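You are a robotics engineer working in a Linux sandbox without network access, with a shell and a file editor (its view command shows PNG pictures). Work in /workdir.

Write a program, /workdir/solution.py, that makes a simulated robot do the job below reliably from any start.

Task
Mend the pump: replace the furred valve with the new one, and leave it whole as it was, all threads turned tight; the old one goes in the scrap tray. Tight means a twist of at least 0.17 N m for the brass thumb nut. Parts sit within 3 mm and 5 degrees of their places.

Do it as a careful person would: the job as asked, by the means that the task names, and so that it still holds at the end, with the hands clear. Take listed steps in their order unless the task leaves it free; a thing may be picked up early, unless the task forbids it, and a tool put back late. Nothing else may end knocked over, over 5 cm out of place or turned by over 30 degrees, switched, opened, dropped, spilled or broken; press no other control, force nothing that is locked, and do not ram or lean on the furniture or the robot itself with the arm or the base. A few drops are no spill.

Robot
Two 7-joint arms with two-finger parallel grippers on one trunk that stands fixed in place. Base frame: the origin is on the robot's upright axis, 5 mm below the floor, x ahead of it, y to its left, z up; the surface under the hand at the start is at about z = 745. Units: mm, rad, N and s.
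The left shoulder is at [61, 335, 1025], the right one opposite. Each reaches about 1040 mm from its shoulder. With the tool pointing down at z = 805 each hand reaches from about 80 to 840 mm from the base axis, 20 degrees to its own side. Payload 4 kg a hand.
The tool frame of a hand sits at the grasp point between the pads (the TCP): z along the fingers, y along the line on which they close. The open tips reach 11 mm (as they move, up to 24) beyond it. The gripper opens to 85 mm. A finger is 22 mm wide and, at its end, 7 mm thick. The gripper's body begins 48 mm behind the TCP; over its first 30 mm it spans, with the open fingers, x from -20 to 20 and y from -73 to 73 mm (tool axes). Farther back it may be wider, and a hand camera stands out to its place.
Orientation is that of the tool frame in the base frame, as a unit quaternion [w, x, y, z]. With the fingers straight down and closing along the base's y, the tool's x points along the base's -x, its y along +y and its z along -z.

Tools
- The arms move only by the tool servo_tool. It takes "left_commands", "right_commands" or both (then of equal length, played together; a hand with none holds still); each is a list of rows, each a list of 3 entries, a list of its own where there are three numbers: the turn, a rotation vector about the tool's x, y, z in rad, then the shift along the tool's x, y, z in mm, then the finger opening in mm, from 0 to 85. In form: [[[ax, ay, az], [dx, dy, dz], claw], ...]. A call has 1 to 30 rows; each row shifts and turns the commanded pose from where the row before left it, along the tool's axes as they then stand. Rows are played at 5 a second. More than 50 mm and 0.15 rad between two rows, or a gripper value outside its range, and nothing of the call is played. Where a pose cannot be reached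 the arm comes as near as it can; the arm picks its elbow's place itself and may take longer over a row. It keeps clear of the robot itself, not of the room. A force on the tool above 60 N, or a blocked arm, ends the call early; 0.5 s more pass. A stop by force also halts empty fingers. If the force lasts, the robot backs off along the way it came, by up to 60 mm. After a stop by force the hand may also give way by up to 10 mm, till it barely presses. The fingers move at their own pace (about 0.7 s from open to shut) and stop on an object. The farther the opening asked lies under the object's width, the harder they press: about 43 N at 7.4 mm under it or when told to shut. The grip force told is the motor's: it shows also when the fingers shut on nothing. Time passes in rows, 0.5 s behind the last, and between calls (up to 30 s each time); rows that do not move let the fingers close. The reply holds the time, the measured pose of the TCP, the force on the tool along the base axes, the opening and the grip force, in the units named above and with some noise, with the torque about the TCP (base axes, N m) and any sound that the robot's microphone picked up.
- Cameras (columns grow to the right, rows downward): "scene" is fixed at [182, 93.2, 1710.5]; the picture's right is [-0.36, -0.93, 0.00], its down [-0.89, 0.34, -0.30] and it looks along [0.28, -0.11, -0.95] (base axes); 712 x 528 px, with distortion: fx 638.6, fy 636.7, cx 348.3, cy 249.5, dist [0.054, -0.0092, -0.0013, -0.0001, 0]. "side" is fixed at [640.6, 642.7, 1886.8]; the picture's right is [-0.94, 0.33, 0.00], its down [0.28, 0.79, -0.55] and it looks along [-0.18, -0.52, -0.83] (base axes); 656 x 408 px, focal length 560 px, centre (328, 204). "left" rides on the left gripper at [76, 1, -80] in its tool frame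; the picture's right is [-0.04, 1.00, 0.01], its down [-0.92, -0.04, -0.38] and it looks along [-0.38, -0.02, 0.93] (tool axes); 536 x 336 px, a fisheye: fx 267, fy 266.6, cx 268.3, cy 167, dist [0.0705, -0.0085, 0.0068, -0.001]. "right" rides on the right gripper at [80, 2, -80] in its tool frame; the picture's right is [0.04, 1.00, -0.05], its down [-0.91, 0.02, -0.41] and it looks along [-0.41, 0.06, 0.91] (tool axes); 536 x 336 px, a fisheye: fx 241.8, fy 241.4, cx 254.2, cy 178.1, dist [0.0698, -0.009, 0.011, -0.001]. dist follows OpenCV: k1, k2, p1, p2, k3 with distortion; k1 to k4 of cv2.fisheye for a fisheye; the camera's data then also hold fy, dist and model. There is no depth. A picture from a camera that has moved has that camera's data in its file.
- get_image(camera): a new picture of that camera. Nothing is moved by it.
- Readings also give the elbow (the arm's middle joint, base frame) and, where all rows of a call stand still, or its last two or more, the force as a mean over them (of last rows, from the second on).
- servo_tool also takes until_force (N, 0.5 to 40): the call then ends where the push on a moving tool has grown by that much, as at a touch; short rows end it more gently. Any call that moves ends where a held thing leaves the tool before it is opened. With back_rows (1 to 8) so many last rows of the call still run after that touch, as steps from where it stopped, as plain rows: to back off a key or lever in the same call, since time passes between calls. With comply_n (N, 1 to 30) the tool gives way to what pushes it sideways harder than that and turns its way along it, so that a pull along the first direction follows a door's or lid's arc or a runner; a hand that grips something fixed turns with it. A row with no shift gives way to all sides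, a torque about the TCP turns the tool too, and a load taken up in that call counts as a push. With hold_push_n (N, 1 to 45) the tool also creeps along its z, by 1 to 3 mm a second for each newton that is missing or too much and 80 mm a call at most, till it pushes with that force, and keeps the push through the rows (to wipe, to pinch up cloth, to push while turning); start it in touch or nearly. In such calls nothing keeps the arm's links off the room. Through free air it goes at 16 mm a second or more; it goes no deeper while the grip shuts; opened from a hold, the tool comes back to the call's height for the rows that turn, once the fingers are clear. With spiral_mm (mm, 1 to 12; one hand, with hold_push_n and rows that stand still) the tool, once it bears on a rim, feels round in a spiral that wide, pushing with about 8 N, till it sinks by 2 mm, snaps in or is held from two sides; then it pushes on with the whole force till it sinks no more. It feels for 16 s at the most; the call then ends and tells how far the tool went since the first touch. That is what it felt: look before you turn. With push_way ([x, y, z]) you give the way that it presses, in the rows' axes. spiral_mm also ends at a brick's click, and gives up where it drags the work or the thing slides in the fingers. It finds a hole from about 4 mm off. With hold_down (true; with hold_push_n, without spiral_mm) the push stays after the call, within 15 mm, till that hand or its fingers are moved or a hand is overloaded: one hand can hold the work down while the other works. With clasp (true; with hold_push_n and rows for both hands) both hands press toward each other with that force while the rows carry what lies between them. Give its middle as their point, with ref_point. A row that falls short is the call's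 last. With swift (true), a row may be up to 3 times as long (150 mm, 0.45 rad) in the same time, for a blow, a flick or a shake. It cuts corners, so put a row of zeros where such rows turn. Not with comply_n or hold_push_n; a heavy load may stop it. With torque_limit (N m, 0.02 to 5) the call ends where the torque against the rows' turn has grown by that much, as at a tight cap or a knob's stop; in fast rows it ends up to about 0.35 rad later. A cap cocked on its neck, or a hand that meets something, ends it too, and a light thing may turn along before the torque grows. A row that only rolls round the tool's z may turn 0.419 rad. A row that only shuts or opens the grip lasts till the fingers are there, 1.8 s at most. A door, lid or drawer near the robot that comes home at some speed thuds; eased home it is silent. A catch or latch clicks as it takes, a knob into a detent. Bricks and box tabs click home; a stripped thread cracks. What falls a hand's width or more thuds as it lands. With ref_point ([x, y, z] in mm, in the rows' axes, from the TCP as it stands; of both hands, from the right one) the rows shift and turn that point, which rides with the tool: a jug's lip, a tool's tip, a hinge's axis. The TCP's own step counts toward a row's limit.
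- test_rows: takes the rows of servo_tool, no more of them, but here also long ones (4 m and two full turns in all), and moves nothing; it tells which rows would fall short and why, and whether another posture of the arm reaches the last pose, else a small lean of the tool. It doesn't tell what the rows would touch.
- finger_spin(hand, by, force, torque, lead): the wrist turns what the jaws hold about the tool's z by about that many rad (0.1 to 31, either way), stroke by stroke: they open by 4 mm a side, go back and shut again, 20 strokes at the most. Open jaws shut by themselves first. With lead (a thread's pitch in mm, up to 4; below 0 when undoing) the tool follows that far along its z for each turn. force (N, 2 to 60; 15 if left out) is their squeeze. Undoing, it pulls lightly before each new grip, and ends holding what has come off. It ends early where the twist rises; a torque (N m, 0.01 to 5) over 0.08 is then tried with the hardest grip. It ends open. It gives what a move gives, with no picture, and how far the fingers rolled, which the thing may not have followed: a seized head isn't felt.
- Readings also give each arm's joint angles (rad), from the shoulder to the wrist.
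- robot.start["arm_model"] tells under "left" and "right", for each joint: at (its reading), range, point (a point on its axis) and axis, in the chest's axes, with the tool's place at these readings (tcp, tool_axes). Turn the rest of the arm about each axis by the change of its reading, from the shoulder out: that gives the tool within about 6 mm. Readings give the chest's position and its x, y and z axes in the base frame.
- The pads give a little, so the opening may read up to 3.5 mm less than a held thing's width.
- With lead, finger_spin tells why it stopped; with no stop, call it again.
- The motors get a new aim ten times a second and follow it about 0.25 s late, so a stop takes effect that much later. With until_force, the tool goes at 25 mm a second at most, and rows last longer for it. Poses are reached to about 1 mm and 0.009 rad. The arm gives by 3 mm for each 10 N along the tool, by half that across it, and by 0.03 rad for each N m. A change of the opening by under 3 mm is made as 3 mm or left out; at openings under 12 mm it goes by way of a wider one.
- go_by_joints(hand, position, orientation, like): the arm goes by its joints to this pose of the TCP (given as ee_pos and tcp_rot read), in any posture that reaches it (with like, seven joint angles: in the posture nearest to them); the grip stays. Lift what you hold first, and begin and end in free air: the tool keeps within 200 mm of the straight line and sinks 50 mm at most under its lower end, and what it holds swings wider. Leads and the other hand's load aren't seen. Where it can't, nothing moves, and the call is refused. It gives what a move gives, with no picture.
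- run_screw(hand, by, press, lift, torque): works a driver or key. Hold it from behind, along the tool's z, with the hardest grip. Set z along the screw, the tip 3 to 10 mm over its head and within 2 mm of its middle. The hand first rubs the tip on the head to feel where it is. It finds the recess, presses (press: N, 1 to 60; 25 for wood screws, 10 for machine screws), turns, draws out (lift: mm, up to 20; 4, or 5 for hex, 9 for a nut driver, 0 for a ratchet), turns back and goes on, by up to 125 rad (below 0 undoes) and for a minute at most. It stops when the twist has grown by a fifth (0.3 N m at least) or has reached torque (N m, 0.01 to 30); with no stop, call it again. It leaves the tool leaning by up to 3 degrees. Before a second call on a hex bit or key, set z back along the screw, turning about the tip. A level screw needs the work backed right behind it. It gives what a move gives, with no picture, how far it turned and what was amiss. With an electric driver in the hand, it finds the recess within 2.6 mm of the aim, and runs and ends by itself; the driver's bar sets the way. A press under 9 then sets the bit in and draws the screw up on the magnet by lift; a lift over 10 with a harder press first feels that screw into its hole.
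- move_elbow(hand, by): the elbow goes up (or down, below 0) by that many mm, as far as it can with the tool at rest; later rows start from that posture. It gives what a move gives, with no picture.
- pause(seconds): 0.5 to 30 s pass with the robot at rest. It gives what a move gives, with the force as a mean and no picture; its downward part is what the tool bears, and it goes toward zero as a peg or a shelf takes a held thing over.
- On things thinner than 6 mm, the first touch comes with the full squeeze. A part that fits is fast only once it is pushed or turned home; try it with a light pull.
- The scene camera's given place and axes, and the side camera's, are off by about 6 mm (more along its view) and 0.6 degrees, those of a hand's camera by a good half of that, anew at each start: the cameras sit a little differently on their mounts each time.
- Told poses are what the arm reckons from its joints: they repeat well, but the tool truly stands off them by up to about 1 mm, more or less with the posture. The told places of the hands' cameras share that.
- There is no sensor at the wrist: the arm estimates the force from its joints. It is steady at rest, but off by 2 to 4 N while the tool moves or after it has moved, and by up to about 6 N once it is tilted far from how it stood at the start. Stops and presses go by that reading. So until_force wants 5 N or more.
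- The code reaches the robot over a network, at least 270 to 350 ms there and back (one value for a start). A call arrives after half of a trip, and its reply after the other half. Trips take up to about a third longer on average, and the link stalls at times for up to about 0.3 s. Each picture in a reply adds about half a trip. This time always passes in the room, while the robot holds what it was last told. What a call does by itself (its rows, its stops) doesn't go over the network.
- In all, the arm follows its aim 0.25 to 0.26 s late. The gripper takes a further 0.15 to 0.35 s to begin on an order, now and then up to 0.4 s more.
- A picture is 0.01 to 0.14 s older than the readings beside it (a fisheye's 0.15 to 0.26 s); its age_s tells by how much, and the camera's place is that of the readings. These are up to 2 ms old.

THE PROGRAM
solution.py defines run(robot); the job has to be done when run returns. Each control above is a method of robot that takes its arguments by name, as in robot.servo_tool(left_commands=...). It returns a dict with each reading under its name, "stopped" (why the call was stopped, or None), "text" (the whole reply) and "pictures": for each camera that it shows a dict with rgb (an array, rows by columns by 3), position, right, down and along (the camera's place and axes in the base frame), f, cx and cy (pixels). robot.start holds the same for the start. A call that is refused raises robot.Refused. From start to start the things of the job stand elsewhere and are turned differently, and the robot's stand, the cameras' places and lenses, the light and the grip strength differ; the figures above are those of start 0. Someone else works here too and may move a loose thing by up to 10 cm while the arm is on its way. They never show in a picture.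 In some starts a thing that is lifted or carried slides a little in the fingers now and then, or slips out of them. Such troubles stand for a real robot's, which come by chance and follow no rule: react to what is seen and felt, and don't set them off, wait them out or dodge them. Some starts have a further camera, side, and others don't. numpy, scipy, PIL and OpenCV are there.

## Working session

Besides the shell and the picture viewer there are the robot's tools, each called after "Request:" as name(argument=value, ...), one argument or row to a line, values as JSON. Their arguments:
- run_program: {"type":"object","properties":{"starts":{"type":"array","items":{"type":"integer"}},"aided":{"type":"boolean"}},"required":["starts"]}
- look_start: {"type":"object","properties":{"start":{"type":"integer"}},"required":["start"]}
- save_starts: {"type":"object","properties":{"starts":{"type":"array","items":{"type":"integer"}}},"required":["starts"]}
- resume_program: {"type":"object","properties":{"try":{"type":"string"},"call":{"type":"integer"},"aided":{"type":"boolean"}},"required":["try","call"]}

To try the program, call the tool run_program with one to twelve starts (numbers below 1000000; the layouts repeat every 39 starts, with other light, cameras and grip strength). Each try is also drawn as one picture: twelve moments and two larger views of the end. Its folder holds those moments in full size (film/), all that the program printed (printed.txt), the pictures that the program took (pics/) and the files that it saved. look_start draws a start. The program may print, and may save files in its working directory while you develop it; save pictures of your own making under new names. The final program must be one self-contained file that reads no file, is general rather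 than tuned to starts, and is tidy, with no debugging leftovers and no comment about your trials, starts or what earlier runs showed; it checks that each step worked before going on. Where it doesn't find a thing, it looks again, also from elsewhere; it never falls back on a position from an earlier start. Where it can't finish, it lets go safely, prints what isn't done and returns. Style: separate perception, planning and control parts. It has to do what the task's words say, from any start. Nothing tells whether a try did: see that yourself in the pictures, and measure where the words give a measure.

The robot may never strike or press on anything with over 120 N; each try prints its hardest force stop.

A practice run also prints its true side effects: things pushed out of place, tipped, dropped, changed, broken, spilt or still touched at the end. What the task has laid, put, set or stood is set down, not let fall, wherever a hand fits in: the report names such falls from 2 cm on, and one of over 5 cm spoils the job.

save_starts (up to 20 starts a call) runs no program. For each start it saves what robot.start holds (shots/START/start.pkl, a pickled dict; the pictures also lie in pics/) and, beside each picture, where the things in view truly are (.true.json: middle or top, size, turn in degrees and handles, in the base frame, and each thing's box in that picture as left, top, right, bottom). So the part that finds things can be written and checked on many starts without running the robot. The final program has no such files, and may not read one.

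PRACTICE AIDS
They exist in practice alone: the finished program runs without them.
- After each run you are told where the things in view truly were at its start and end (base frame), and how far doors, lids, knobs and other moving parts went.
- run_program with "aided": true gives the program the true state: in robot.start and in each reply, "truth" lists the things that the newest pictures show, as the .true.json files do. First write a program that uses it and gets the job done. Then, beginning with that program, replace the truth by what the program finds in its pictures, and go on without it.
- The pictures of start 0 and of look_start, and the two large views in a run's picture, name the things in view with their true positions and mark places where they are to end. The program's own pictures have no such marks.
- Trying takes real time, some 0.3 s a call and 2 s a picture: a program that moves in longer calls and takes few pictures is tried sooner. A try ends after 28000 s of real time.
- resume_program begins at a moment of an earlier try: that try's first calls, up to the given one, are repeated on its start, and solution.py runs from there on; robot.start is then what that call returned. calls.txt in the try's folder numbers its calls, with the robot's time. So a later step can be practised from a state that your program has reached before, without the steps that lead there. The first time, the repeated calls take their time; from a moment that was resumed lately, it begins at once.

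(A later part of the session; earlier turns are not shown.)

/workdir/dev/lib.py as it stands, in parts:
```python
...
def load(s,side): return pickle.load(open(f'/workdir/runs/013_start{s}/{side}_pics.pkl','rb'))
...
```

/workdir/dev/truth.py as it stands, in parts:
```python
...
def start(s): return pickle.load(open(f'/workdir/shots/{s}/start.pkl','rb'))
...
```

```bash
cd /workdir && sed -n 420,1006p src/d_control.py
```

```text
        higher = 0.0 if hand.reach.shortfall(knob) > 5 else hand.touch_top(knob, 4) - knob[2]
        foot = at_height(axis, pump.foot[2] + higher)
        hand.pump = Pump(foot, yaw, pump.scale, tops + higher * UP)
    except Trouble as trouble:
        print(f'The {hand.side} arm goes by the measures of the other one: {trouble}.')
    work.use(work.other_hand)


def search(work, place):
    """Views of the bench: from over the place, then round it, then round the pump."""
    work.hand.hover(place)
    yield work.hand.look()
    ring = work.pump.foot + 220 * heading(around(6))
    for station in (place, *sorted(ring, key=lambda point: apart(point, place))):
        if not work.hand.hold:
            work.use(work.hand_for(station))
        hand = work.hand
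        if work.is_open(station) and hand.reach.shortfall(station) < 40:
            middle = hand.reach.middle_yaw(station)
            for twist in math.copysign(1, hand.goal_yaw - middle) * np.linspace(2.35, -2.35, 4):
                hand.hover(station, middle + twist, higher=60)
                yield hand.look()


def locate_tray(work):
    for view in search(work, work.tray.foot):
        for pose in find_tray(view, at_height(work.tray.foot, work.pump.foot[2]), 200):
            work.tray = pose
            return
    raise Trouble('the scrap tray is not to be seen')


def unexplained(work, part, view, poses):
    """Those of the sightings that are on the bench, and not of another part."""
    for other in work.others(part):
        top = other.pose.foot + other.shape.face * UP
        if other in work.nuts or not other.fitted:
            poses = [pose for pose in poses if 0.8 * min(other.shape.radius, BODY_RADIUS)
                     < apart(view.slide(pose.foot + part.shape.face * UP, top[2]), top)]
    return [pose for pose in poses if work.is_open(pose.foot)]


def candidates(work, part, view):
    """Sightings that may be this part, upright, the likeliest first."""
    pump = work.pump
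    poses = find_parts(view, part.shape, at_height(view.position, pump.foot[2]), SIGHT)
    if part.fallen:
        poses += [pose for pose in find_parts(view, part.shape, pump.on_axis(PLATE_HEIGHT), 60)
                  if apart(pose.foot, pump.foot) < 60]
    return sorted(unexplained(work, part, view, poses),
                  key=lambda pose: apart(pose.foot, part.pose.foot) - 200 * pose.score)


def toppled_pose(work, part, views):
    """Look straight down at the lumps in these views that may be the part; tell its pose."""
    sightings = []
    for view in views:
        poses = find_toppled(view, part.shape, at_height(view.position, work.pump.foot[2]), SIGHT)
        sightings += unexplained(work, part, view, poses)
    for guess in agreed(sightings, 8):
        hand = work.use(work.hand_for(guess.foot))
        yaw = work.facing_pump(guess.foot)
        hand.hover(guess.foot + CAMERA_OFFSET * heading(yaw), yaw)
        for pose in agreed(find_toppled(hand.look(), part.shape, guess.foot, 12), 8):
            return pose
    return None


def locate(work, part):
    """Find a loose part, wherever it has got to, and measure its pose."""
    views, refuted = [], []
    for view in search(work, part.pose.foot):
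        views.append(view)
        guesses = [pose for pose in candidates(work, part, view)
                   if sum(apart(pose.foot, place) < 12 for place in refuted) < 2]
        for guess in guesses[:3]:
            pose = measure(work, part.shape, guess)
            if pose and pose.foot[2] > work.pump.foot[2] - 5:
                if len(part.shape.marks) == 1:
                    pose.yaw = part.pose.yaw
                if pose.foot[2] < work.pump.foot[2] + 2.5:
                    pose.foot[2] = work.pump.foot[2]
                part.pose = pose
                return
            refuted.append(guess.foot)
    pose = None if part is work.head else toppled_pose(work, part, views)
    if pose is None:
        raise Trouble(f'the {part.shape.name} is not to be seen')
    turn_over(work, part, pose)
    raise Trouble(f'the {part.shape.name} had toppled over')


def measure(work, shape, guess, yaw=None):
    """The pose of a part near the guess, from two views, or None if they disagree."""
    hand, rays = work.hand, []
    yaw = work.facing_pump(guess.foot) if yaw is None else yaw
    for aside in (45, -45):
        hand.hover(guess.foot + aside * heading(yaw + math.pi / 2), yaw)
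        view = hand.look()
        sightings = find_parts(view, shape, guess.foot, 12)
        if not sightings:
            return None
        foot = sightings[0].foot
        turn = guess.yaw + wrap(sightings[0].yaw - guess.yaw, shape.symmetry)
        rays += (measure_marks(view, shape, foot, turn, 3)
                 or [Ray(view, *mark) for mark in enumerate(shape.marks_at(foot, turn))])
    pose, miss = fit_pose(rays, shape, guess, (20, 20))
    return pose if miss < 1.5 and abs(pose.foot[2] - guess.foot[2]) < 22 else None


# ---------------------------------------------------------------------------
# Control: handling loose parts
# ---------------------------------------------------------------------------

def choose_spot(work, part, next_hand=None):
    """Pick the place on the bench where a part is to wait, and see that it is bare."""
    looked_at = []
    while not any(apart(part.spot, place) < 30 for place in looked_at):
        if part.spot is not None:
            work.hand.hover(part.spot, work.facing_pump(part.spot))
            work.bench.add(work.hand.look())
            looked_at.append(part.spot)
        part.spot = work.parking_spot(part, next_hand or work.hand)


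def reach_for(hand, part, yaw, tilt):
    shape, foot = part.shape, part.pose.foot
    entry = grip_point(shape, foot, tilt) - 55 * hand.reach.axes(foot, yaw, tilt)[:, 2]
    hand.travel(entry, yaw, tilt, shape.grip_width + GRIP_PLAY + 4)


def seize(hand, part):
    """Go forward onto a loose part, grip it and lift it a little."""
    shape, entry, tilt = part.shape, hand.goal, hand.goal_tilt
    tip = grip_point(shape, part.pose.foot, tilt)
    hand.move(Leg(to=tip - (shape.height - shape.grip_height + 8) * hand.aim_axes[:, 2], pace=15))
    if hand.approach(tip):
        hand.move(Leg(rise=2))
    gripped = hand.tip[2] < tip[2] + 6 and hand.grip(part)
    hand.move(Leg(rise=5, pace=5), Leg(to=entry if tilt else None, pace=20))
    if not gripped:
        raise Trouble(f'the fingers missed the {shape.name}')


def pick_up(work, part, yaw, tilt):
    """Take a part that has just been located, with a last look from close by."""
    hand, shape, pose = work.hand, part.shape, part.pose
    reach_for(hand, part, yaw, tilt)
    view = hand.look()
    if not any(apart(seen.foot, pose.foot) < 5 for seen in find_parts(view, shape, pose.foot, 5)):
        raise Trouble(f'the {shape.name} is no longer where it was')
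    rays = measure_marks(view, shape, pose.foot, pose.yaw, 4)
    if rays:
        part.pose = fit_pose(rays, shape, pose, (3, 0.3))[0]
    seize(hand, part)


def turn_over(work, part, pose):
    """Grip a toppled part across its rim, and roll it over onto open bench."""
    hand, lump = work.hand, Part(part.shape.by_rim(), pose)
    stance = work.surroundings(part).stance_to_turn_over(hand.reach, lump, part.pose.yaw)
    part.pose, part.spot = pose, None
    choose_spot(work, part)
    reach_for(hand, lump, *stance)
    seize(hand, lump)
    hand.hold = Hold(part, 0.45 * part.shape.height, 0.0, TURNED_TILT)
    park(work)


def set_down(work, foot):
    """Put the held part down there and let go, unless it meets something higher."""
    hand, hold = work.hand, work.hand.hold
    part, tip = hold.part, foot + hold.height * UP
    yaw = work.surroundings(part).yaw_to_set_down(
        hand.reach, part.shape, foot, hold.tilt, hand.goal_yaw)
    hand.travel(tip + (TRAY_HEIGHT + 12) * UP, yaw, hold.tilt)
    if hand.approach(tip + 11 * UP) or hand.feel(tip[2], 5) > 10:
        return False
    part.pose, part.fallen = Pose(at_height(hand.tip, foot[2]), hand.yaw + hold.turn), False
    hand.release()
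    return True


def park(work):
    """Set the held part down at its place on the bench, or at the next free one."""
    part = work.hand.hold.part
    while True:
        if part.spot is None:
            part.spot = work.parking_spot(part, work.hand)
        if set_down(work, part.spot):
            return
        work.blocked.append((*part.spot[:2], 30, part.spot[2], work.hand.tip[2]))
        part.spot = None


def put_aside(work, part, next_hand):
    """Move a part that lies awkwardly to open bench, within reach of the given hand."""
    if work.hand_for(part.pose.foot) is not work.hand:
        work.use(work.other_hand)
    part.spot = None
    choose_spot(work, part, next_hand)
    locate(work, part)
    stance = work.surroundings(part).stance_to_grip(work.hand.reach, part, lambda yaw: 0)
    pick_up(work, part, *stance)
    park(work)


def fetch(work, part, destination, yaw_there=None):
    """Get a loose part squarely into a hand that reaches its destination.

    `yaw_there` is the yaw that the part is to have there, if that matters.
    """
    def dislike(yaw):
        reach = work.hand.reach
        middle = reach.middle_yaw(destination)
        if yaw_there is None:
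            return 3 * abs(middle + YAW_RANGE - yaw)
        turn = yaw_there - part.pose.yaw
        end = reach.least_turn(destination, yaw + turn, part.shape.symmetry, yaw)
        return 5 * abs(end - yaw) + 1000 * max(0, abs(end - middle) - YAW_RANGE)

    for _ in range(4):
        work.use(work.hand_for(grip_point(part.shape, part.pose.foot, 0), destination))
        locate(work, part)
        tip = grip_point(part.shape, part.pose.foot, 0)
        fitter = work.hand_for(destination, tip)
        yaw, tilt = work.surroundings(part).stance_to_grip(work.hand.reach, part, dislike)
        if tilt or fitter.reach.shortfall(tip) > 5 or work.is_perched(part):
            put_aside(work, part, fitter)
        elif fitter is work.hand:
            part.spot = at_height(part.pose.foot, work.pump.foot[2])
            return pick_up(work, part, yaw, tilt)
    raise Trouble(f'the {part.shape.name} cannot be gripped squarely')


def check_hold(hand):
    """See how the held part sits in the fingers now, and allow for a small slide or turn."""
    hold, shape = hand.hold, hand.hold.part.shape
    guess = Pose(hand.tip - hold.height * UP, hand.yaw + hold.turn)
    rays = measure_marks(hand.look(), shape, guess.foot, guess.yaw, 5 + 0.1 * shape.radius)
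    pose = fit_pose(rays, shape, guess, (0.5, 4))[0] if rays else None
    if not pose or apart(pose.foot, guess.foot) > 2 or pose.tilt > math.radians(6):
        raise Trouble(f'the {shape.name} has shifted in the fingers')
    sunk = guess.foot[2] - pose.foot[2]
    if not -3.5 < sunk < 6:
        raise Trouble(f'the {shape.name} has slid in the fingers')
    if sunk > 1.5:
        hold.height += sunk
    if abs(pose.yaw - guess.yaw) > math.radians(3):
        hold.turn = pose.yaw - hand.yaw


def take_hold(work, part, yaw):
    """Grip a part that sits in the pump."""
    hand, shape, foot = work.hand, part.shape, part.pose.foot
    hand.travel(foot + (shape.height + 6) * UP, yaw, opening=shape.grip_width + GRIP_PLAY)
    if hand.approach(foot + shape.grip_height * UP):
        hand.move(Leg(rise=1.5))
    if not hand.grip(part):
        part.fitted, part.fallen = False, True
        raise Trouble(f'the {shape.name} is not in its place')


def extract(work, part, height):
    """Lift the head or a valve out of the pump."""
    hand, pump = work.hand, work.pump
    part.pose = Pose(pump.on_axis(height), part.pose.yaw)
    middle = hand.reach.middle_yaw(pump.foot)
    take_hold(work, part, min(
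        middle + wrap(part.pose.yaw + around(12) - middle),
        key=lambda yaw: 10 * marks_hidden(part.shape, part.pose.yaw - yaw) + (yaw - middle) ** 2))
    if hand.approach(hand.goal + 26 * UP, force=20):
        raise Trouble(f'the {part.shape.name} does not come out')
    part.fitted = False


def insert(work, height, drop, force):
    """Lower the held valve or head into the pump, in line with it, and press it home."""
    hand, pump, hold = work.hand, work.pump, work.hand.hold
    part, symmetry, foot = hold.part, hold.part.shape.symmetry, pump.on_axis(height)
    turn = hold.turn
    hand.travel(foot + (hold.height + drop + 9) * UP,
                hand.reach.least_turn(foot, pump.yaw - turn, symmetry, hand.goal_yaw))
    check_hold(hand)
    if hold.turn != turn:
        hand.move(Leg(yaw=hand.goal_yaw + turn - hold.turn))
    if hand.feel(foot[2] + hold.height, 3, force) > 2.5:
        raise Trouble(f'the {part.shape.name} did not go home')
    part.pose, part.fitted, part.fallen, part.spot = Pose(foot, pump.yaw), True, False, None
    hand.release()


# ---------------------------------------------------------------------------
# Control: threads
# ---------------------------------------------------------------------------

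STROKE = math.radians(300)      # a whole number of the nut's flats
LEAD = THREAD_PITCH * STROKE / TAU
MOST_STROKES = math.ceil(2.2 * (THREAD_START - PLATE_HEIGHT) / LEAD)
TIGHT_TORQUE = 0.22             # N m; leaves a margin over the 0.17 asked for
STOP_TORQUE = 0.3


def thread_holds(hand):
    """Pull lightly at the gripped nut; tell whether its thread holds it back."""
    before = hand.tip[2]
    hand.move(Leg(to=at_height(hand.goal, before + 5)), Leg(), bound=True)
    return hand.tip[2] < before + 2.5


def grip_anew(work, index, twist):
    """Let go of the nut on its thread, and take it again with the wrist turned back."""
    hand, hold = work.hand, work.hand.hold
    shape, foot = hold.part.shape, hold.part.pose.foot
    tip = at_height(work.pump.studs[index], foot[2] + shape.grip_height)
    relaxed = at_height(hand.goal, foot[2] + hold.height)
    hold.height = shape.grip_height
    hand.move(Leg(to=relaxed), Leg(opening=shape.grip_width + GRIP_PLAY), Leg(to=tip, tilt=0.0),
              Leg(yaw=hand.reach.middle_yaw(tip) + twist, roll=0.4), Leg(opening=SHUT), bound=True)


def unscrew(work, index):
    """Undo the gripped nut stroke by stroke, till it comes off its stud."""
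    hand, nut = work.hand, work.nuts[index]
    for _ in range(MOST_STROKES):
        hand.move(Leg(rise=LEAD, yaw=hand.goal_yaw + STROKE, roll=0.4), bound=True)
        if not thread_holds(hand) and not hand.approach(hand.goal + 12 * UP, force=10):
            nut.fitted, hand.hold.turn = False, 0.0
            return
        nut.pose.foot[2] = min(nut.pose.foot[2] + LEAD, work.pump.level(THREAD_START))
        grip_anew(work, index, -STROKE / 2)
    raise Trouble('a thumb nut does not come off')


def take_hold_of_nut(work, index, twist):
    nut = work.nuts[index]
    nut.pose.foot = at_height(work.pump.studs[index], nut.pose.foot[2])
    take_hold(work, nut, work.hand.reach.middle_yaw(nut.pose.foot) + twist)


def start_thread(work, index):
    """Set the held nut on its stud and turn it till the thread has it."""
    hand, hold, nut = work.hand, work.hand.hold, work.nuts[index]
    foot = work.pump.on_stud(index, THREAD_START)
    hand.travel(foot + (hold.height + 10) * UP, hand.reach.middle_yaw(foot) + STROKE / 2)
    check_hold(hand)
    too_high = hand.feel(foot[2] + hold.height, 3)
    if not -3.5 < too_high < 4.5:
        raise Trouble('the thumb nut does not sit on its stud')
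    hand.move(Leg(rise=-1), Leg(rise=-THREAD_PITCH, yaw=hand.goal_yaw - STROKE, roll=0.3),
              bound=True)
    if not thread_holds(hand):
        raise Trouble('the thumb nut has not caught its thread')
    nut.pose, nut.fitted, nut.fallen, nut.spot = Pose(foot - LEAD * UP, 0.0), True, False, None


def firm_twist(work, index):
    """Turn the nut on slowly till it stops the hand; tell the twist that it then bears."""
    hand = work.hand
    grip_anew(work, index, STROKE / 6)
    if not hand.move(Leg(yaw=hand.goal_yaw - 1.0, roll=0.04), bound=True, torque_limit=STOP_TORQUE):
        return 0.0
    hand.move(Leg(yaw=hand.goal_yaw - 0.08, roll=0.04), bound=True)
    loaded = hand.reading('torque')[2]
    hand.move(Leg(opening=hand.width + GRIP_PLAY), bound=True)
    return loaded - hand.reading('torque')[2]


def comes_tight(work, index):
    """The torque reading wanders, so the nut has to bear the twist in two of three goes."""
    twists = [firm_twist(work, index)]
    while twists[-1] and len(twists) < 3:
        twists.append(firm_twist(work, index))
    return sum(twist >= TIGHT_TORQUE for twist in twists) >= 2


def tighten(work, index):
    """Run the gripped nut down till it bears, then turn it tight slowly."""
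    hand, foot = work.hand, work.nuts[index].pose.foot
    for _ in range(MOST_STROKES):
        grip_anew(work, index, STROKE / 2)
        sink = np.clip(foot[2] - work.pump.level(PLATE_HEIGHT), 0, LEAD)
        foot[2] -= sink
        if hand.move(Leg(rise=-sink, yaw=hand.goal_yaw - STROKE, roll=0.3), bound=True,
                     torque_limit=0.85 * STOP_TORQUE) and comes_tight(work, index):
            return
    raise Trouble('a thumb nut does not come tight')


# ---------------------------------------------------------------------------
# The job. Each step can be begun again after a mishap.
# ---------------------------------------------------------------------------

ATTEMPTS = 6


def find_supplies(work):
    """Make sure of valve, tray and room for the head before anything is taken apart."""
    if not work.new_valve.pose.score:
        locate(work, work.new_valve)
    if not work.tray.score:
        locate_tray(work)
    work.head.spot = work.parking_spot(work.head, work.hand)


def retrieve(work, part):
    """Find a part that has fallen, and take it away from where it is a hindrance."""
    if part.fallen:
        locate(work, part)
        head = work.head
        if work.is_perched(part) or (
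                head.fitted and apart(part.pose.foot, head.spot) < head.shape.radius + 30):
            put_aside(work, part, work.hand)


def remove_nut(work, index):
    nut = work.nuts[index]
    if nut.fitted:
        work.use(work.hand_for(work.pump.studs[index]))
        choose_spot(work, nut)
        take_hold_of_nut(work, index, -STROKE / 2)
        unscrew(work, index)
        park(work)
    retrieve(work, nut)


def remove_head(work):
    if work.head.fitted:
        work.use(work.hand_for(work.pump.on_axis(KNOB_HEIGHT)))
        choose_spot(work, work.head)
        extract(work, work.head, BODY_HEIGHT)
        park(work)
    retrieve(work, work.head)


def lies_in_tray(work, part):
    work.use(work.hand_for(work.tray.foot))
    locate(work, part)
    locate_tray(work)
    offset = (part.pose.foot - work.tray.foot) @ rotation(work.tray.yaw * UP)
    return np.all(abs(offset[:2]) < np.flip(TRAY_SIZE) / 2 - 0.7 * part.shape.radius)


def lay_in_tray(work):
    locate_tray(work)
    if not set_down(work, at_height(work.tray.foot, work.pump.foot[2] + TRAY_FLOOR)):
        raise Trouble('something is in the way in the scrap tray')


def remove_old_valve(work):
    """Take the valve to the tray, or to where the other hand can if the tray is too far."""
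    valve, tray = work.old_valve, work.tray.foot
    if valve.fitted:
        hand = work.use(work.hand_for(work.pump.on_axis(KNOB_HEIGHT), tray))
        if hand.reach.shortfall(tray) > 25:
            choose_spot(work, valve, work.hand_for(tray))
            extract(work, valve, SEAT_HEIGHT)
            park(work)
        else:
            extract(work, valve, SEAT_HEIGHT)
            lay_in_tray(work)
    retrieve(work, valve)


def scrap_old_valve(work):
    valve = work.old_valve
    if valve.fallen or not lies_in_tray(work, valve):
        fetch(work, valve, work.tray.foot)
        lay_in_tray(work)
        if not lies_in_tray(work, valve):
            raise Trouble('the furred valve is not in the tray')


def fit_new_valve(work):
    valve, top = work.new_valve, work.pump.on_axis(KNOB_HEIGHT)
    if valve.fitted:
        extract(work, valve, SEAT_HEIGHT)
    else:
        fetch(work, valve, top, work.pump.yaw)
    insert(work, SEAT_HEIGHT, BODY_HEIGHT - SEAT_HEIGHT, 12)
    seat = valve.pose
    pose = measure(work, valve.shape, seat, work.hand.reach.nearest_yaw(top, work.hand.goal_yaw))
    valve.pose = pose or seat
    if (not pose or np.linalg.norm(pose.foot - seat.foot) > 2.8 or pose.tilt > math.radians(6)
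            or abs(pose.yaw - seat.yaw) > math.radians(3.5)):
        raise Trouble('the new valve does not sit right')


def fit_head(work):
    if work.head.fitted:
        extract(work, work.head, BODY_HEIGHT)
    else:
        fetch(work, work.head, work.pump.on_axis(KNOB_HEIGHT), work.pump.yaw)
    insert(work, BODY_HEIGHT, STUD_HEIGHT - BODY_HEIGHT, 8)
    knob = work.pump.on_axis(KNOB_HEIGHT)
    if abs(work.hand.touch_top(knob, 3) - knob[2]) > 2:
        raise Trouble('the pump head does not sit right')


def fit_nut(work, index):
    nut = work.nuts[index]
    if nut.fitted:
        take_hold_of_nut(work, index, STROKE / 2)
    else:
        fetch(work, nut, work.pump.studs[index])
        start_thread(work, index)
    tighten(work, index)
    work.hand.release()
    top = work.pump.on_stud(index, PLATE_HEIGHT + NUT.height)
    too_high = work.hand.touch_top(top + 3 * UP, 6) - top[2]
    nut.pose.foot[2] = work.pump.level(PLATE_HEIGHT) + too_high
    if too_high > 1.8:
        take_hold_of_nut(work, index, -STROKE / 2)
        unscrew(work, index)
        raise Trouble('a thumb nut jammed before it was down')


@dataclass
class Step:
    name: str
    action: Callable
    vital: bool = True      # whether the steps after it depend on it


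STEPS = (
    Step('find and measure the pump', measure_pump),
    Step('measure the pump with the other arm', show_other_hand),
    Step('find the new valve and the scrap tray', find_supplies),
    *(Step(f'take off thumb nut {i + 1}', partial(remove_nut, index=i)) for i in range(len(LUGS))),
    Step('take off the pump head', remove_head),
    Step('take out the furred valve', remove_old_valve),
    Step('get the furred valve into the scrap tray', scrap_old_valve, vital=False),
    Step('fit the new valve', fit_new_valve),
    Step('fit the pump head', fit_head),
    *(Step(f'screw on thumb nut {i + 1}', partial(fit_nut, index=i), vital=False)
      for i in range(len(LUGS))),
    Step('see that the furred valve is still in the tray', scrap_old_valve),
)


def free_hand(work):
    """Leave what the hand holds where it is safe."""
    hold = work.hand.hold
    if hold and hold.part.fitted:
        work.hand.release()
    elif hold:
        park(work)


def let_go(work):
    """As a last resort, lower the held part onto whatever is under it."""
    work.hand.approach(at_height(work.hand.goal, work.pump.foot[2]))
    work.hand.release()


def withdraw(work):
    work.hand.rest()


def attempt(work, *actions):
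    """Do the actions, beginning again after a mishap; tell whether they got done."""
    for _ in range(ATTEMPTS):
        try:
            for action in actions:
                action(work)
            return True
        except Trouble as trouble:
            print(f'Setback: {trouble}.')
        except work.robot.Refused as refusal:
            print(f'Setback: {refusal}.')
            work.hand.adopt_pose()
    return False


def run(robot):
    work, undone = Work(robot), []
    for step in STEPS:
        if any(earlier.vital for earlier in undone) or not attempt(work, free_hand, step.action):
            undone.append(step)
    if not attempt(work, free_hand):
        attempt(work, let_go)
    if not attempt(work, withdraw):
        undone.append(Step('take the hands clear', withdraw))
    if undone:
        print('Not done: ' + '; '.join(step.name for step in undone) + '.')
    else:
        print('The pump is mended.')
```

```bash
cd /workdir && cat dev/build.sh dev/lg.sh dev/ed.py; cat dev/x5.py; ls runs | tail -30
```

```text
cd /workdir; cat src/a_*.py src/b_*.py src/c_*.py src/d_*.py > solution.py
if [ "$1" != final ]; then cat dev/shim.py $@ >> solution.py; fi
python3 -c "import solution"; python3 -m pyflakes solution.py 2>/dev/null; wc -l solution.py
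# lg.sh run pattern before after [nth] [width]
f=/workdir/runs/$1/log.txt; n=$(grep -n -- "$2" $f | sed -n "${5:-1}p" | cut -d: -f1); sed -n "$((n-$3)),$((n+$4))p" $f | sed 's/  */ /g;s/the force on the tool changed.*/FORCE/;s/the torque grew.*/TORQUE/;s/ (\(left\|right\) hand)//;s/ q \[[^]]*\]//' | cut -c1-${6:-150}
def edit(p,*pairs):
    p='/workdir/src/'+{'a':'a_head.py','b':'b_perception.py','c':'c_planning.py','d':'d_control.py'}[p]; s=open(p).read()
    for a,b in zip(pairs[::2],pairs[1::2]):
        assert s.count(a)==1,(s.count(a),a)
        s=s.replace(a,b)
    open(p,'w').write(s)
def _state(w,part):
    h=w.hand; nm={'thumb nut':'brass thumb nut','new valve':'valve'}.get(part.shape.name,part.shape.name)
    h.hover(part.pose.foot,higher=40)
    return [(t['centre'],t['tilt']) for t in w.robot.get_image(camera=h.side)['truth'] if t['name']==nm and apart(t['centre'],part.pose.foot)<70 and t['centre'][2]<800]
_to=turn_over
def turn_over(w,part,pose):
    _to(w,part,pose); print(' turned',part.shape.name,_state(w,part))
def _topple(w,part):
    w.use(w.hand_for(part.pose.foot)); locate(w,part)
    if part is w.new_valve:
        put_aside(w,part,w.hand); locate(w,part); h=w.hand; S=w.surroundings(part)
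        yaw=S.yaw_to_set_down(h.reach,part.shape,part.pose.foot,-0.9,h.goal_yaw); f=part.pose.foot.copy()
        pick_up(w,part,yaw,0.5); h.move(Leg(to=f+45*UP,tilt=-0.95)); h.move(Leg(rise=_rng.choice([-12,-5,10]))); h.release(); print(' dropped',_state(w,part))
    else: turn_over(w,part,Pose(part.pose.foot.copy(),_rng.uniform(0,6)))
    part.pose=Pose(part.pose.foot+[*_rng.normal(0,30,2),0],0.0); part.fallen=True
ATTEMPTS=4
def _run(robot):
    global _rng
    _rng=np.random.default_rng(int(robot.start['left_ee_pos'][0]*100))
    w=Work(robot)
    for st in STEPS[:4]: attempt(w,free_hand,st.action)
    for part in (w.nuts[0],w.new_valve):
        try: _topple(w,part)
        except Trouble as e: print('topple failed',e)
        print('RESULT',attempt(w,free_hand,lambda w:locate(w,part)),_state(w,part))
    withdraw(w)
021_start35
021_start37
022_start12
022_start141
022_start22
022_start242
022_start26
022_start28
022_start343
022_start444
022_start545
022_start6
022_start646
022_start747
023_start141
023_start16
023_start17
023_start20
023_start23
023_start27
023_start31
023_start6
024_start16
024_start17
024_start180
024_start20
024_start27
024_start31
024_start6
024_start62
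```

```bash
cd /workdir && cat runs/024_start180/printed.txt | head -40; f=runs/024_start180/log.txt; n=$(grep -n "falls short" $f | head -1 | cut -d: -f1); echo $n; sed -n "$((n-22)),$((n+14))p" $f | sed 's/  */ /g' | cut -c1-260
```

```text
 turned thumb nut [([443.0, 135.0, 750.0], 90)]
Setback: the right arm falls short of its aim.
Setback: the right arm falls short of its aim.
Setback: the right arm falls short of its aim.
Setback: the right arm falls short of its aim.
Traceback (most recent call last):
  File "solution.py", line 1811, in run
    try: _run(_Robot(robot))
         ~~~~^^^^^^^^^^^^^^^
  File "solution.py", line 1838, in _run
    print('RESULT',attempt(w,free_hand,lambda w:locate(w,part)),_state(w,part))
                                                                ~~~~~~^^^^^^^^
  File "solution.py", line 1816, in _state
    h.hover(part.pose.foot,higher=40)
    ~~~~~~~^^^^^^^^^^^^^^^^^^^^^^^^^^
  File "solution.py", line 928, in hover
    self.travel(at_height(point, self.travel_height + higher), yaw,
    ~~~~~~~~~~~^^^^^^^^^^^^^^^^^^^^^^^^^^^^^^^^^^^^^^^^^^^^^^^^^^^^
  File "solution.py", line 924, in travel
    self.move(*legs)
    ~~~~~~~~~^^^^^^^
  File "solution.py", line 896, in move
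    self.settle()
    ~~~~~~~~~~~^^
  File "solution.py", line 907, in settle
    raise Trouble(f'the {self.side} arm falls short of its aim')
<run_path>.Trouble: the right arm falls short of its aim

real 442 s, clock 473, calls 200
447
 175 432.0 . r 30 [453.3 65.6 903.5] y-82 l0.4 F [ 2.4 -0.8 1.2] T -0.1 w 84.8 g 0.1 q [ 0.5 0.8 -0.6 1.2 0.4 1.3 0.6]
 176 432.0 PIC 60 toppled_pose [('brass t', [439.0, 40.0, 851.0], -99.0, 0)]
 176 432.0 < toppled_pose Pose([442.9 134.2 737.8] yaw -176.4 tilt 0.0 s0.94)
 176 432.0 > turn_over thumb nut Pose([442.9 134.2 737.8] yaw -176.4 tilt 0.0 s0.94)
 176 432.0 > choose_spot thumb nut
 177 433.8 . r 2 [443.4 133.3 903.9] y-82 l0.3 F [ 1.9 1.2 -0.7] T 0.01 w 84.8 g 0.2 q [ 0.6 0.9 -0.6 1. 0.4 1.4 0.6]
 178 433.8 PIC 61 choose_spot [('brass t', [443.0, 135.0, 750.0], -86.0, 90)]
 179 436.5 . r 6 [355.5 105.7 903.6] y-45 l0.3 F [ 1.6 1.4 -0.1] T 0.04 w 84.8 g 0.1 q [ 0.6 0.7 -0.7 1.4 0.5 1.2 1. ]
 180 436.5 PIC 62 choose_spot []
 180 436.5 > reach_for thumb nut 0.06 0.50
 181 440.8 . r 14 [416.8 133.1 790.4] y4 l28.9 F [2.1 2.3 1.2] T -0.2 w 38.0 g 0.2 q [ 0.8 0.9 -0.6 1.7 1.3 0.9 1.1]
 181 440.8 > seize thumb nut
 182 442.0 . r 2 [428.2 132.8 770. ] y4 l28.7 F [2.5 2.1 0.2] T -0.15 w 38.0 g 0.2 q [ 0.8 0.9 -0.6 1.7 1.3 0.9 1.1]
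 182 442.0 > approach [442.9 134.2 743.1]
 183 444.2 . r 7 [443.1 133.9 742.2] y4 l28.6 F [1.3 2.2 0. ] T -0.07 w 38.0 g 0.2 q [ 0.8 1. -0.5 1.6 1.4 0.9 1.1]
 183 444.2 < approach False
 184 446.1 . r 1 [443.1 134.2 743.1] y4 l28.7 F [1.6 2.7 1.4] T 0.0 w 23.2 g 39.3 q [ 0.8 1. -0.5 1.6 1.4 0.9 1.1]
 185 447.7 . r 4 [416.5 132.5 791.1] y4 l28.6 F [ 3.1 1.1 -2.1] T -0.14 w 23.2 g 39.4 q [ 0.8 0.9 -0.6 1.7 1.3 0.9 1.1]
 185 447.7 > park
 185 447.7 > set_down [372.5 111.2 737.8]
 186 451.7 . r 21 [374.7 112.4 892.2] y13 l37.3 F [-0.3 1.2 -0.4] T 0.16 w 23.2 g 40.2 q [ 0.7 1.3 -0.7 0.4 0.2 2.1 2.4] right hand out of reach, approached as far as the arm can: row 15 (row 15: joint 6 at its end (1 is at the sho
 187 452.9 . r 2 [374.9 112.5 892.4] y13 l37.2 F [-0.3 1.2 -0.5] T 0.16 w 23.2 g 39.5 q [ 0.7 1.3 -0.7 0.4 0.2 2.1 2.4]
 187 452.9 ! set_down Trouble('the right arm falls short of its aim')
 187 452.9 ! park Trouble('the right arm falls short of its aim')
 187 452.9 ! turn_over Trouble('the right arm falls short of its aim')
 187 452.9 ! locate Trouble('the right arm falls short of its aim')
 187 452.9 > park
 187 452.9 > set_down [372.5 111.2 737.8]
 188 455.2 . r 7 [377.6 112.7 780.2] y13 l37.5 F [-0.6 0.8 0.1] T 0.12 w 23.2 g 39.7 q [ 0.6 1.4 -0.5 0.5 0.1 1.8 2.5]
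 189 456.4 . r 2 [377.7 112.4 780.3] y13 l37.5 F [-0.6 0.8 -0.2] T 0.1 w 23.2 g 39.5 q [ 0.6 1.4 -0.5 0.5 0.1 1.8 2.5]
 189 456.4 > approach [372.5 111.2 755.3]
 190 458.3 . r 5 [374. 111.8 755.2] y13 l39.5 F [0.2 1.2 0.5] T 0.21 w 23.2 g 40.1 q [ 0.7 1.4 -0.5 0.5 0.1 1.9 2.5]
 190 458.3 < approach False
 190 458.3 > feel 744.25 5
 190 458.3 > approach [372.5 111.2 733.3] 1.50 5.00 16.00
 191 461.3 . r 15 [373.6 111.7 745.1] y13 l39.8 F [0.9 0.6 1.1] T 0.04 w 23.2 g 39.7 q [ 0.7 1.4 -0.5 0.4 0.1 1.9 2.5] stopped in row 11 (right hand): the force on the tool changed by as much as was asked; the commanded pose now 
 191 461.3 < approach True
```

```bash
cd /workdir && cat dev/shim.py; python3 - <<'E'
import pickle,glob
f=sorted(glob.glob('shots/*/start.pkl'))[0]
s=pickle.load(open(f,'rb'))
for side in ('left','right'):
    m=s['arm_model'][side]
    print(side, m if not isinstance(m,dict) else {k:v for k,v in m.items()})
E
```

```text
# ---- development shim (never in the final file)
import pickle as _pk, time as _t, traceback as _tb
np.set_printoptions(precision=1, suppress=True, linewidth=250)
_log=open('log.txt','w'); _depth=[0]; _n=[0]; _calls=[0]; _clock=[0]
def _w(*a): print('%4d %6.1f'%(_calls[0],_clock[0]),' '*_depth[0],*a,file=_log,flush=True)
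def _f(x):
    if isinstance(x,Part): return x.shape.name
    if isinstance(x,Shape): return x.name
    if isinstance(x,Pose): return 'Pose(%s yaw %.1f tilt %.1f s%.2f)'%(x.foot,np.degrees(x.yaw),np.degrees(x.tilt),x.score)
    if isinstance(x,(float,np.floating)): return '%.2f'%x
    if isinstance(x,(list,tuple)): return '['+' '.join(map(_f,x[:4]))+']'
    if isinstance(x,(View,Ray)): return type(x).__name__
    if isinstance(x,Hand): return x.side
    if isinstance(x,partial): return x.func.__name__+str(x.keywords)
    if callable(x): return x.__name__
    return ' '.join(str(x).split())[:150]
def _traced(f,name):
    def g(self,*a,**k):
        _w('>',name,*map(_f,a),*map(_f,k.values())); _depth[0]+=1
        try: r=f(self,*a,**k)
        except Exception as e: _depth[0]-=1; _w('!',name,repr(e)[:200]); raise
        _depth[0]-=1
        if r is not None: _w('<',name,_f(r))
        return r
    return g
import inspect as _in
for _k,_v in list(globals().items()):
    if _in.isfunction(_v) and not _in.isgeneratorfunction(_v) and list(_in.signature(_v).parameters)[:1] in (['work'],['hand']) and _k not in ('free_hand','grip_anew','turn_and_pull'):
        globals()[_k]=_traced(_v,_k)
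for _k in ('feel','approach'): setattr(Hand,_k,_traced(getattr(Hand,_k),_k))
_fp=fit_pose
def fit_pose(rays,shape,guess,spread):
    r=_fp(rays,shape,guess,spread); _w('  fit',shape.name,len(rays),'rays d',r[0].foot-guess.foot,'dyaw %.1f'%np.degrees(r[0].yaw-guess.yaw),_f(r)); return r
_look=Hand.look
def _look2(self):
    r=self.robot.get_image(camera=self.side); P=r['pictures'][self.side]
    v=View(P,self.mount,(self.tip,self.axes,self.width))
    Q={k:x for k,x in P.items() if k!='rgb'}; Q.update(png=cv2.imencode('.png',P['rgb'])[1],tip=self.tip,R=self.axes,w=self.width,mount=self.mount,truth=r.get('truth'),tag=_in.stack()[1].function,held=self.hold and _f(self.hold.part),pump=self.pump and vars(self.pump))
    with open('views.pkl','ab') as f: _pk.dump(Q,f)
    T=[t for t in r.get('truth') or [] if t['name'] in('brass thumb nut','valve','furred valve','pump head') and apart(t['centre'],self.tip)<(20 if self.hold else 60)]
    _w('  PIC',_n[0],Q['tag'],[(t['name'][:7],t['centre'],t['yaw'],t['tilt']) for t in T] if Q['tag']!='survey' else ''); _n[0]+=1
    return v
Hand.look=_look2
class _Robot:
    def __init__(s,r): s.r=r; s.start=r.start; s.Refused=r.Refused
    def __getattr__(s,name):
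        def g(**k):
            _calls[0]+=1
            try: r=getattr(s.r,name)(**k)
            except Exception as e: _w('REFUSED',name,e,str(k)[:1500]); raise
            if name=='servo_tool':
                d='left' if 'left_commands' in k else 'right'; _clock[0]=r['clock']; q=r[d+'_tcp_rot']
                R=Rotation.from_quat(np.roll(q,-1)).as_matrix(); m=R@POINTING_DOWN
                notes=[l[:110] for l in r['text'].split('\n') if l and not l.startswith(('left_','right_','chest','clock','left joints','right joints'))]
                _w('   .',d[0],len(k[d+'_commands']),np.array(r[d+'_ee_pos'])+24*R[:,2],'y%.0f l%.1f'%(np.degrees(math.atan2(m[1,0]-m[0,1],m[0,0]+m[1,1])),np.degrees(math.acos(min(1,-R[2,2])))),'F',np.array(r[d+'_ft_force']),'T',r[d+'_torque'][2],'w',r[d+'_gripper_width'],'g',r[d+'_grasp_force'],'q',np.array(r[d+'_joint angles']),*notes)
            elif name!='get_image': _w('   CALL',name,r.get('left_joint angles'),r.get('right_joint angles'))
            return r
        return g
_run=run
def run(robot):
    t=_t.time()
    try: _run(_Robot(robot))
    except Exception: print(_tb.format_exc()[-1200:]); _w(_tb.format_exc())
    print('real %.0f s, clock %.0f, calls %d'%(_t.time()-t,_clock[0],_calls[0]))
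left {'at': [0.15394, 0.26145, -0.39305, 1.31336, 0.09879, 1.5865, 2.60874], 'range': [[-3.05433, 3.05433], [-2.19911, 2.19911], [-3.05433, 3.05433], [0.03491, 2.53073], [-3.05433, 3.05433], [-2.04204, 2.04204], [-3.05433, 3.05433]], 'point': [[60.0, 330.0, -128.4], [60.8, 335.3, 0.0], [115.5, 333.3, 203.2], [166.0, 319.5, 407.1], [342.2, 208.1, 410.9], [433.4, 154.1, 412.5], [433.1, 153.9, 245.0]], 'axis': [[0.0, 0.0, -1.0], [0.1533, 0.9882, 0.0], [0.2554, -0.0396, 0.966], [0.5072, 0.8561, -0.099], [0.861, -0.5084, 0.0151], [0.5084, 0.8611, -0.0004], [-0.0008, 0.0, -1.0]], 'slides': [False, False, False, False, False, False, False], 'tcp': [433.0, 153.9, 103.0], 'tool_axes': [[-1.0, 0.0005, 0.0008], [0.0005, 1.0, 0.0], [-0.0008, 0.0, -1.0]]}
right {'at': [-0.07662, 0.31049, -0.74107, 1.31161, 0.20857, 1.59715, 2.50629], 'range': [[-3.05433, 3.05433], [-2.19911, 2.19911], [-3.05433, 3.05433], [0.03491, 2.53073], [-3.05433, 3.05433], [-2.04204, 2.04204], [-3.05433, 3.05433]], 'point': [[60.0, -330.0, -128.4], [59.6, -335.4, 0.0], [123.2, -346.6, 200.3], [183.5, -346.6, 402.0], [347.6, -218.0, 408.7], [432.8, -155.1, 411.5], [432.7, -155.1, 244.0]], 'axis': [[0.0, 0.0, 1.0], [0.0766, 0.9971, 0.0], [-0.3046, 0.0234, -0.9522], [-0.5845, 0.7848, 0.2062], [-0.805, -0.5927, -0.0262], [-0.5928, 0.8053, -0.0008], [-0.0004, 0.0007, 1.0]], 'slides': [False, False, False, False, False, False, False], 'tcp': [432.8, -155.2, 102.0], 'tool_axes': [[-1.0, 0.0008, -0.0004], [0.0008, 1.0, -0.0007], [0.0004, -0.0007, -1.0]]}
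```

```bash
cd /workdir && f=runs/024_start180/log.txt; sed -n '461,500p' $f | sed 's/  */ /g' | cut -c1-300; grep -n "row 15" $f | cut -c1-500; sed -n '186,200p' runs/024_start180/calls.txt | cut -c1-400
```

```text
 191 461.3 < approach True
 191 461.3 < feel 0.81
 192 462.7 . r 1 [373.6 111.7 745.1] y13 l39.8 F [1.1 0.7 0.7] T 0.04 w 33.6 g 0.1 q [ 0.7 1.4 -0.5 0.4 0.1 1.9 2.5]
 192 462.7 < set_down True
 192 462.7 > locate thumb nut
 193 464.5 . r 13 [372. 110.7 870.6] y13 l39.6 F [ 1.3 1. -0.6] T 0.12 w 33.6 g 0.1 q [ 0.7 1.3 -0.5 0.4 0. 2. 2.4] right hand out of reach, approached as far as the arm can: row 5 (row 5: joint 6 at its end (1 is at the shoul
 194 466.4 . r 2 [372.4 110.8 870.6] y13 l39.9 F [ 0.9 1.4 -0.8] T 0.17 w 85.2 g 0.0 q [ 0.7 1.3 -0.5 0.4 0. 2.1 2.4]
 194 466.4 ! locate Trouble('the right arm falls short of its aim')
 194 466.4 > locate thumb nut
 195 467.4 . r 9 [371.3 110.4 878.7] y13 l39.4 F [ 0.6 1.3 -0.4] T 0.11 w 85.2 g 0.0 q [ 0.7 1.3 -0.5 0.4 0. 2.1 2.4] right hand out of reach, approached as far as the arm can: row 1 (row 1: joint 6 at its end (1 is at the shoul
 196 468.6 . r 2 [371.3 110.4 878.7] y13 l39.4 F [ 0.6 1.3 -0.4] T 0.11 w 85.2 g 0.0 q [ 0.7 1.3 -0.5 0.4 0. 2.1 2.4]
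 196 468.6 ! locate Trouble('the right arm falls short of its aim')
 196 468.6 > locate thumb nut
 197 469.7 . r 8 [370.6 109.3 887.9] y13 l39.1 F [ 0.4 1.4 -0.2] T -0.02 w 85.2 g 0.0 q [ 0.7 1.2 -0.5 0.4 0. 2.1 2.4] right hand out of reach, approached as far as the arm can: row 1 (row 1: joint 6 at its end (1 is at the shoul
 198 470.9 . r 2 [370.7 109.4 888. ] y13 l39.1 F [ 0.5 1.5 -0.2] T -0.01 w 85.2 g 0.1 q [ 0.7 1.2 -0.5 0.4 0. 2.1 2.4]
 198 470.9 ! locate Trouble('the right arm falls short of its aim')
 198 470.9 < attempt False
 199 471.9 . r 8 [369.4 108.6 895.6] y12 l39.1 F [ 0. 0.9 -0.7] T 0.04 w 85.2 g 0.0 q [ 0.7 1.2 -0.5 0.4 0. 2.1 2.4] right hand out of reach, approached as far as the arm can: row 1 (row 1: joint 6 at its end (1 is at the shoul
 200 473.2 . r 2 [369.4 108.8 895.7] y12 l39.1 F [ 0. 1.1 -0.6] T 0.05 w 85.2 g 0.0 q [ 0.7 1.2 -0.5 0.4 0. 2.1 2.4]
 200 473.2 Traceback (most recent call last):
 File "solution.py", line 1811, in run
 try: _run(_Robot(robot))
 ~~~~^^^^^^^^^^^^^^^
 File "solution.py", line 1838, in _run
 print('RESULT',attempt(w,free_hand,lambda w:locate(w,part)),_state(w,part))
 ~~~~~~^^^^^^^^
 File "solution.py", line 1816, in _state
 h.hover(part.pose.foot,higher=40)
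 ~~~~~~~^^^^^^^^^^^^^^^^^^^^^^^^^^
 File "solution.py", line 928, in hover
 self.travel(at_height(point, self.travel_height + higher), yaw,
 ~~~~~~~~~~~^^^^^^^^^^^^^^^^^^^^^^^^^^^^^^^^^^^^^^^^^^^^^^^^^^^^
 opening=None if self.hold else OPEN)
 ^^^^^^^^^^^^^^^^^^^^^^^^^^^^^^^^^^^^
 File "solution.py", line 924, in travel
 self.move(*legs)
 ~~~~~~~~~^^^^^^^
 File "solution.py", line 896, in move
 self.settle()
 ~~~~~~~~~~~^^
445: 186  451.7          . r 21 [374.7 112.4 892.2] y13 l37.3 F [-0.3  1.2 -0.4] T 0.16 w 23.2 g 40.2 q [ 0.7  1.3 -0.7  0.4  0.2  2.1  2.4] right hand out of reach, approached as far as the arm can: row 15 (row 15: joint 6 at its end (1 is at the sho
186 451.7 s servo_tool
187 452.9 s servo_tool
188 455.2 s servo_tool
189 456.4 s servo_tool
190 458.3 s servo_tool
191 461.3 s servo_tool
192 462.7 s servo_tool
193 464.5 s servo_tool
194 466.4 s servo_tool
195 467.4 s servo_tool
196 468.6 s servo_tool
197 469.7 s servo_tool
198 470.9 s servo_tool
199 471.9 s servo_tool
200 473.2 s servo_tool
```

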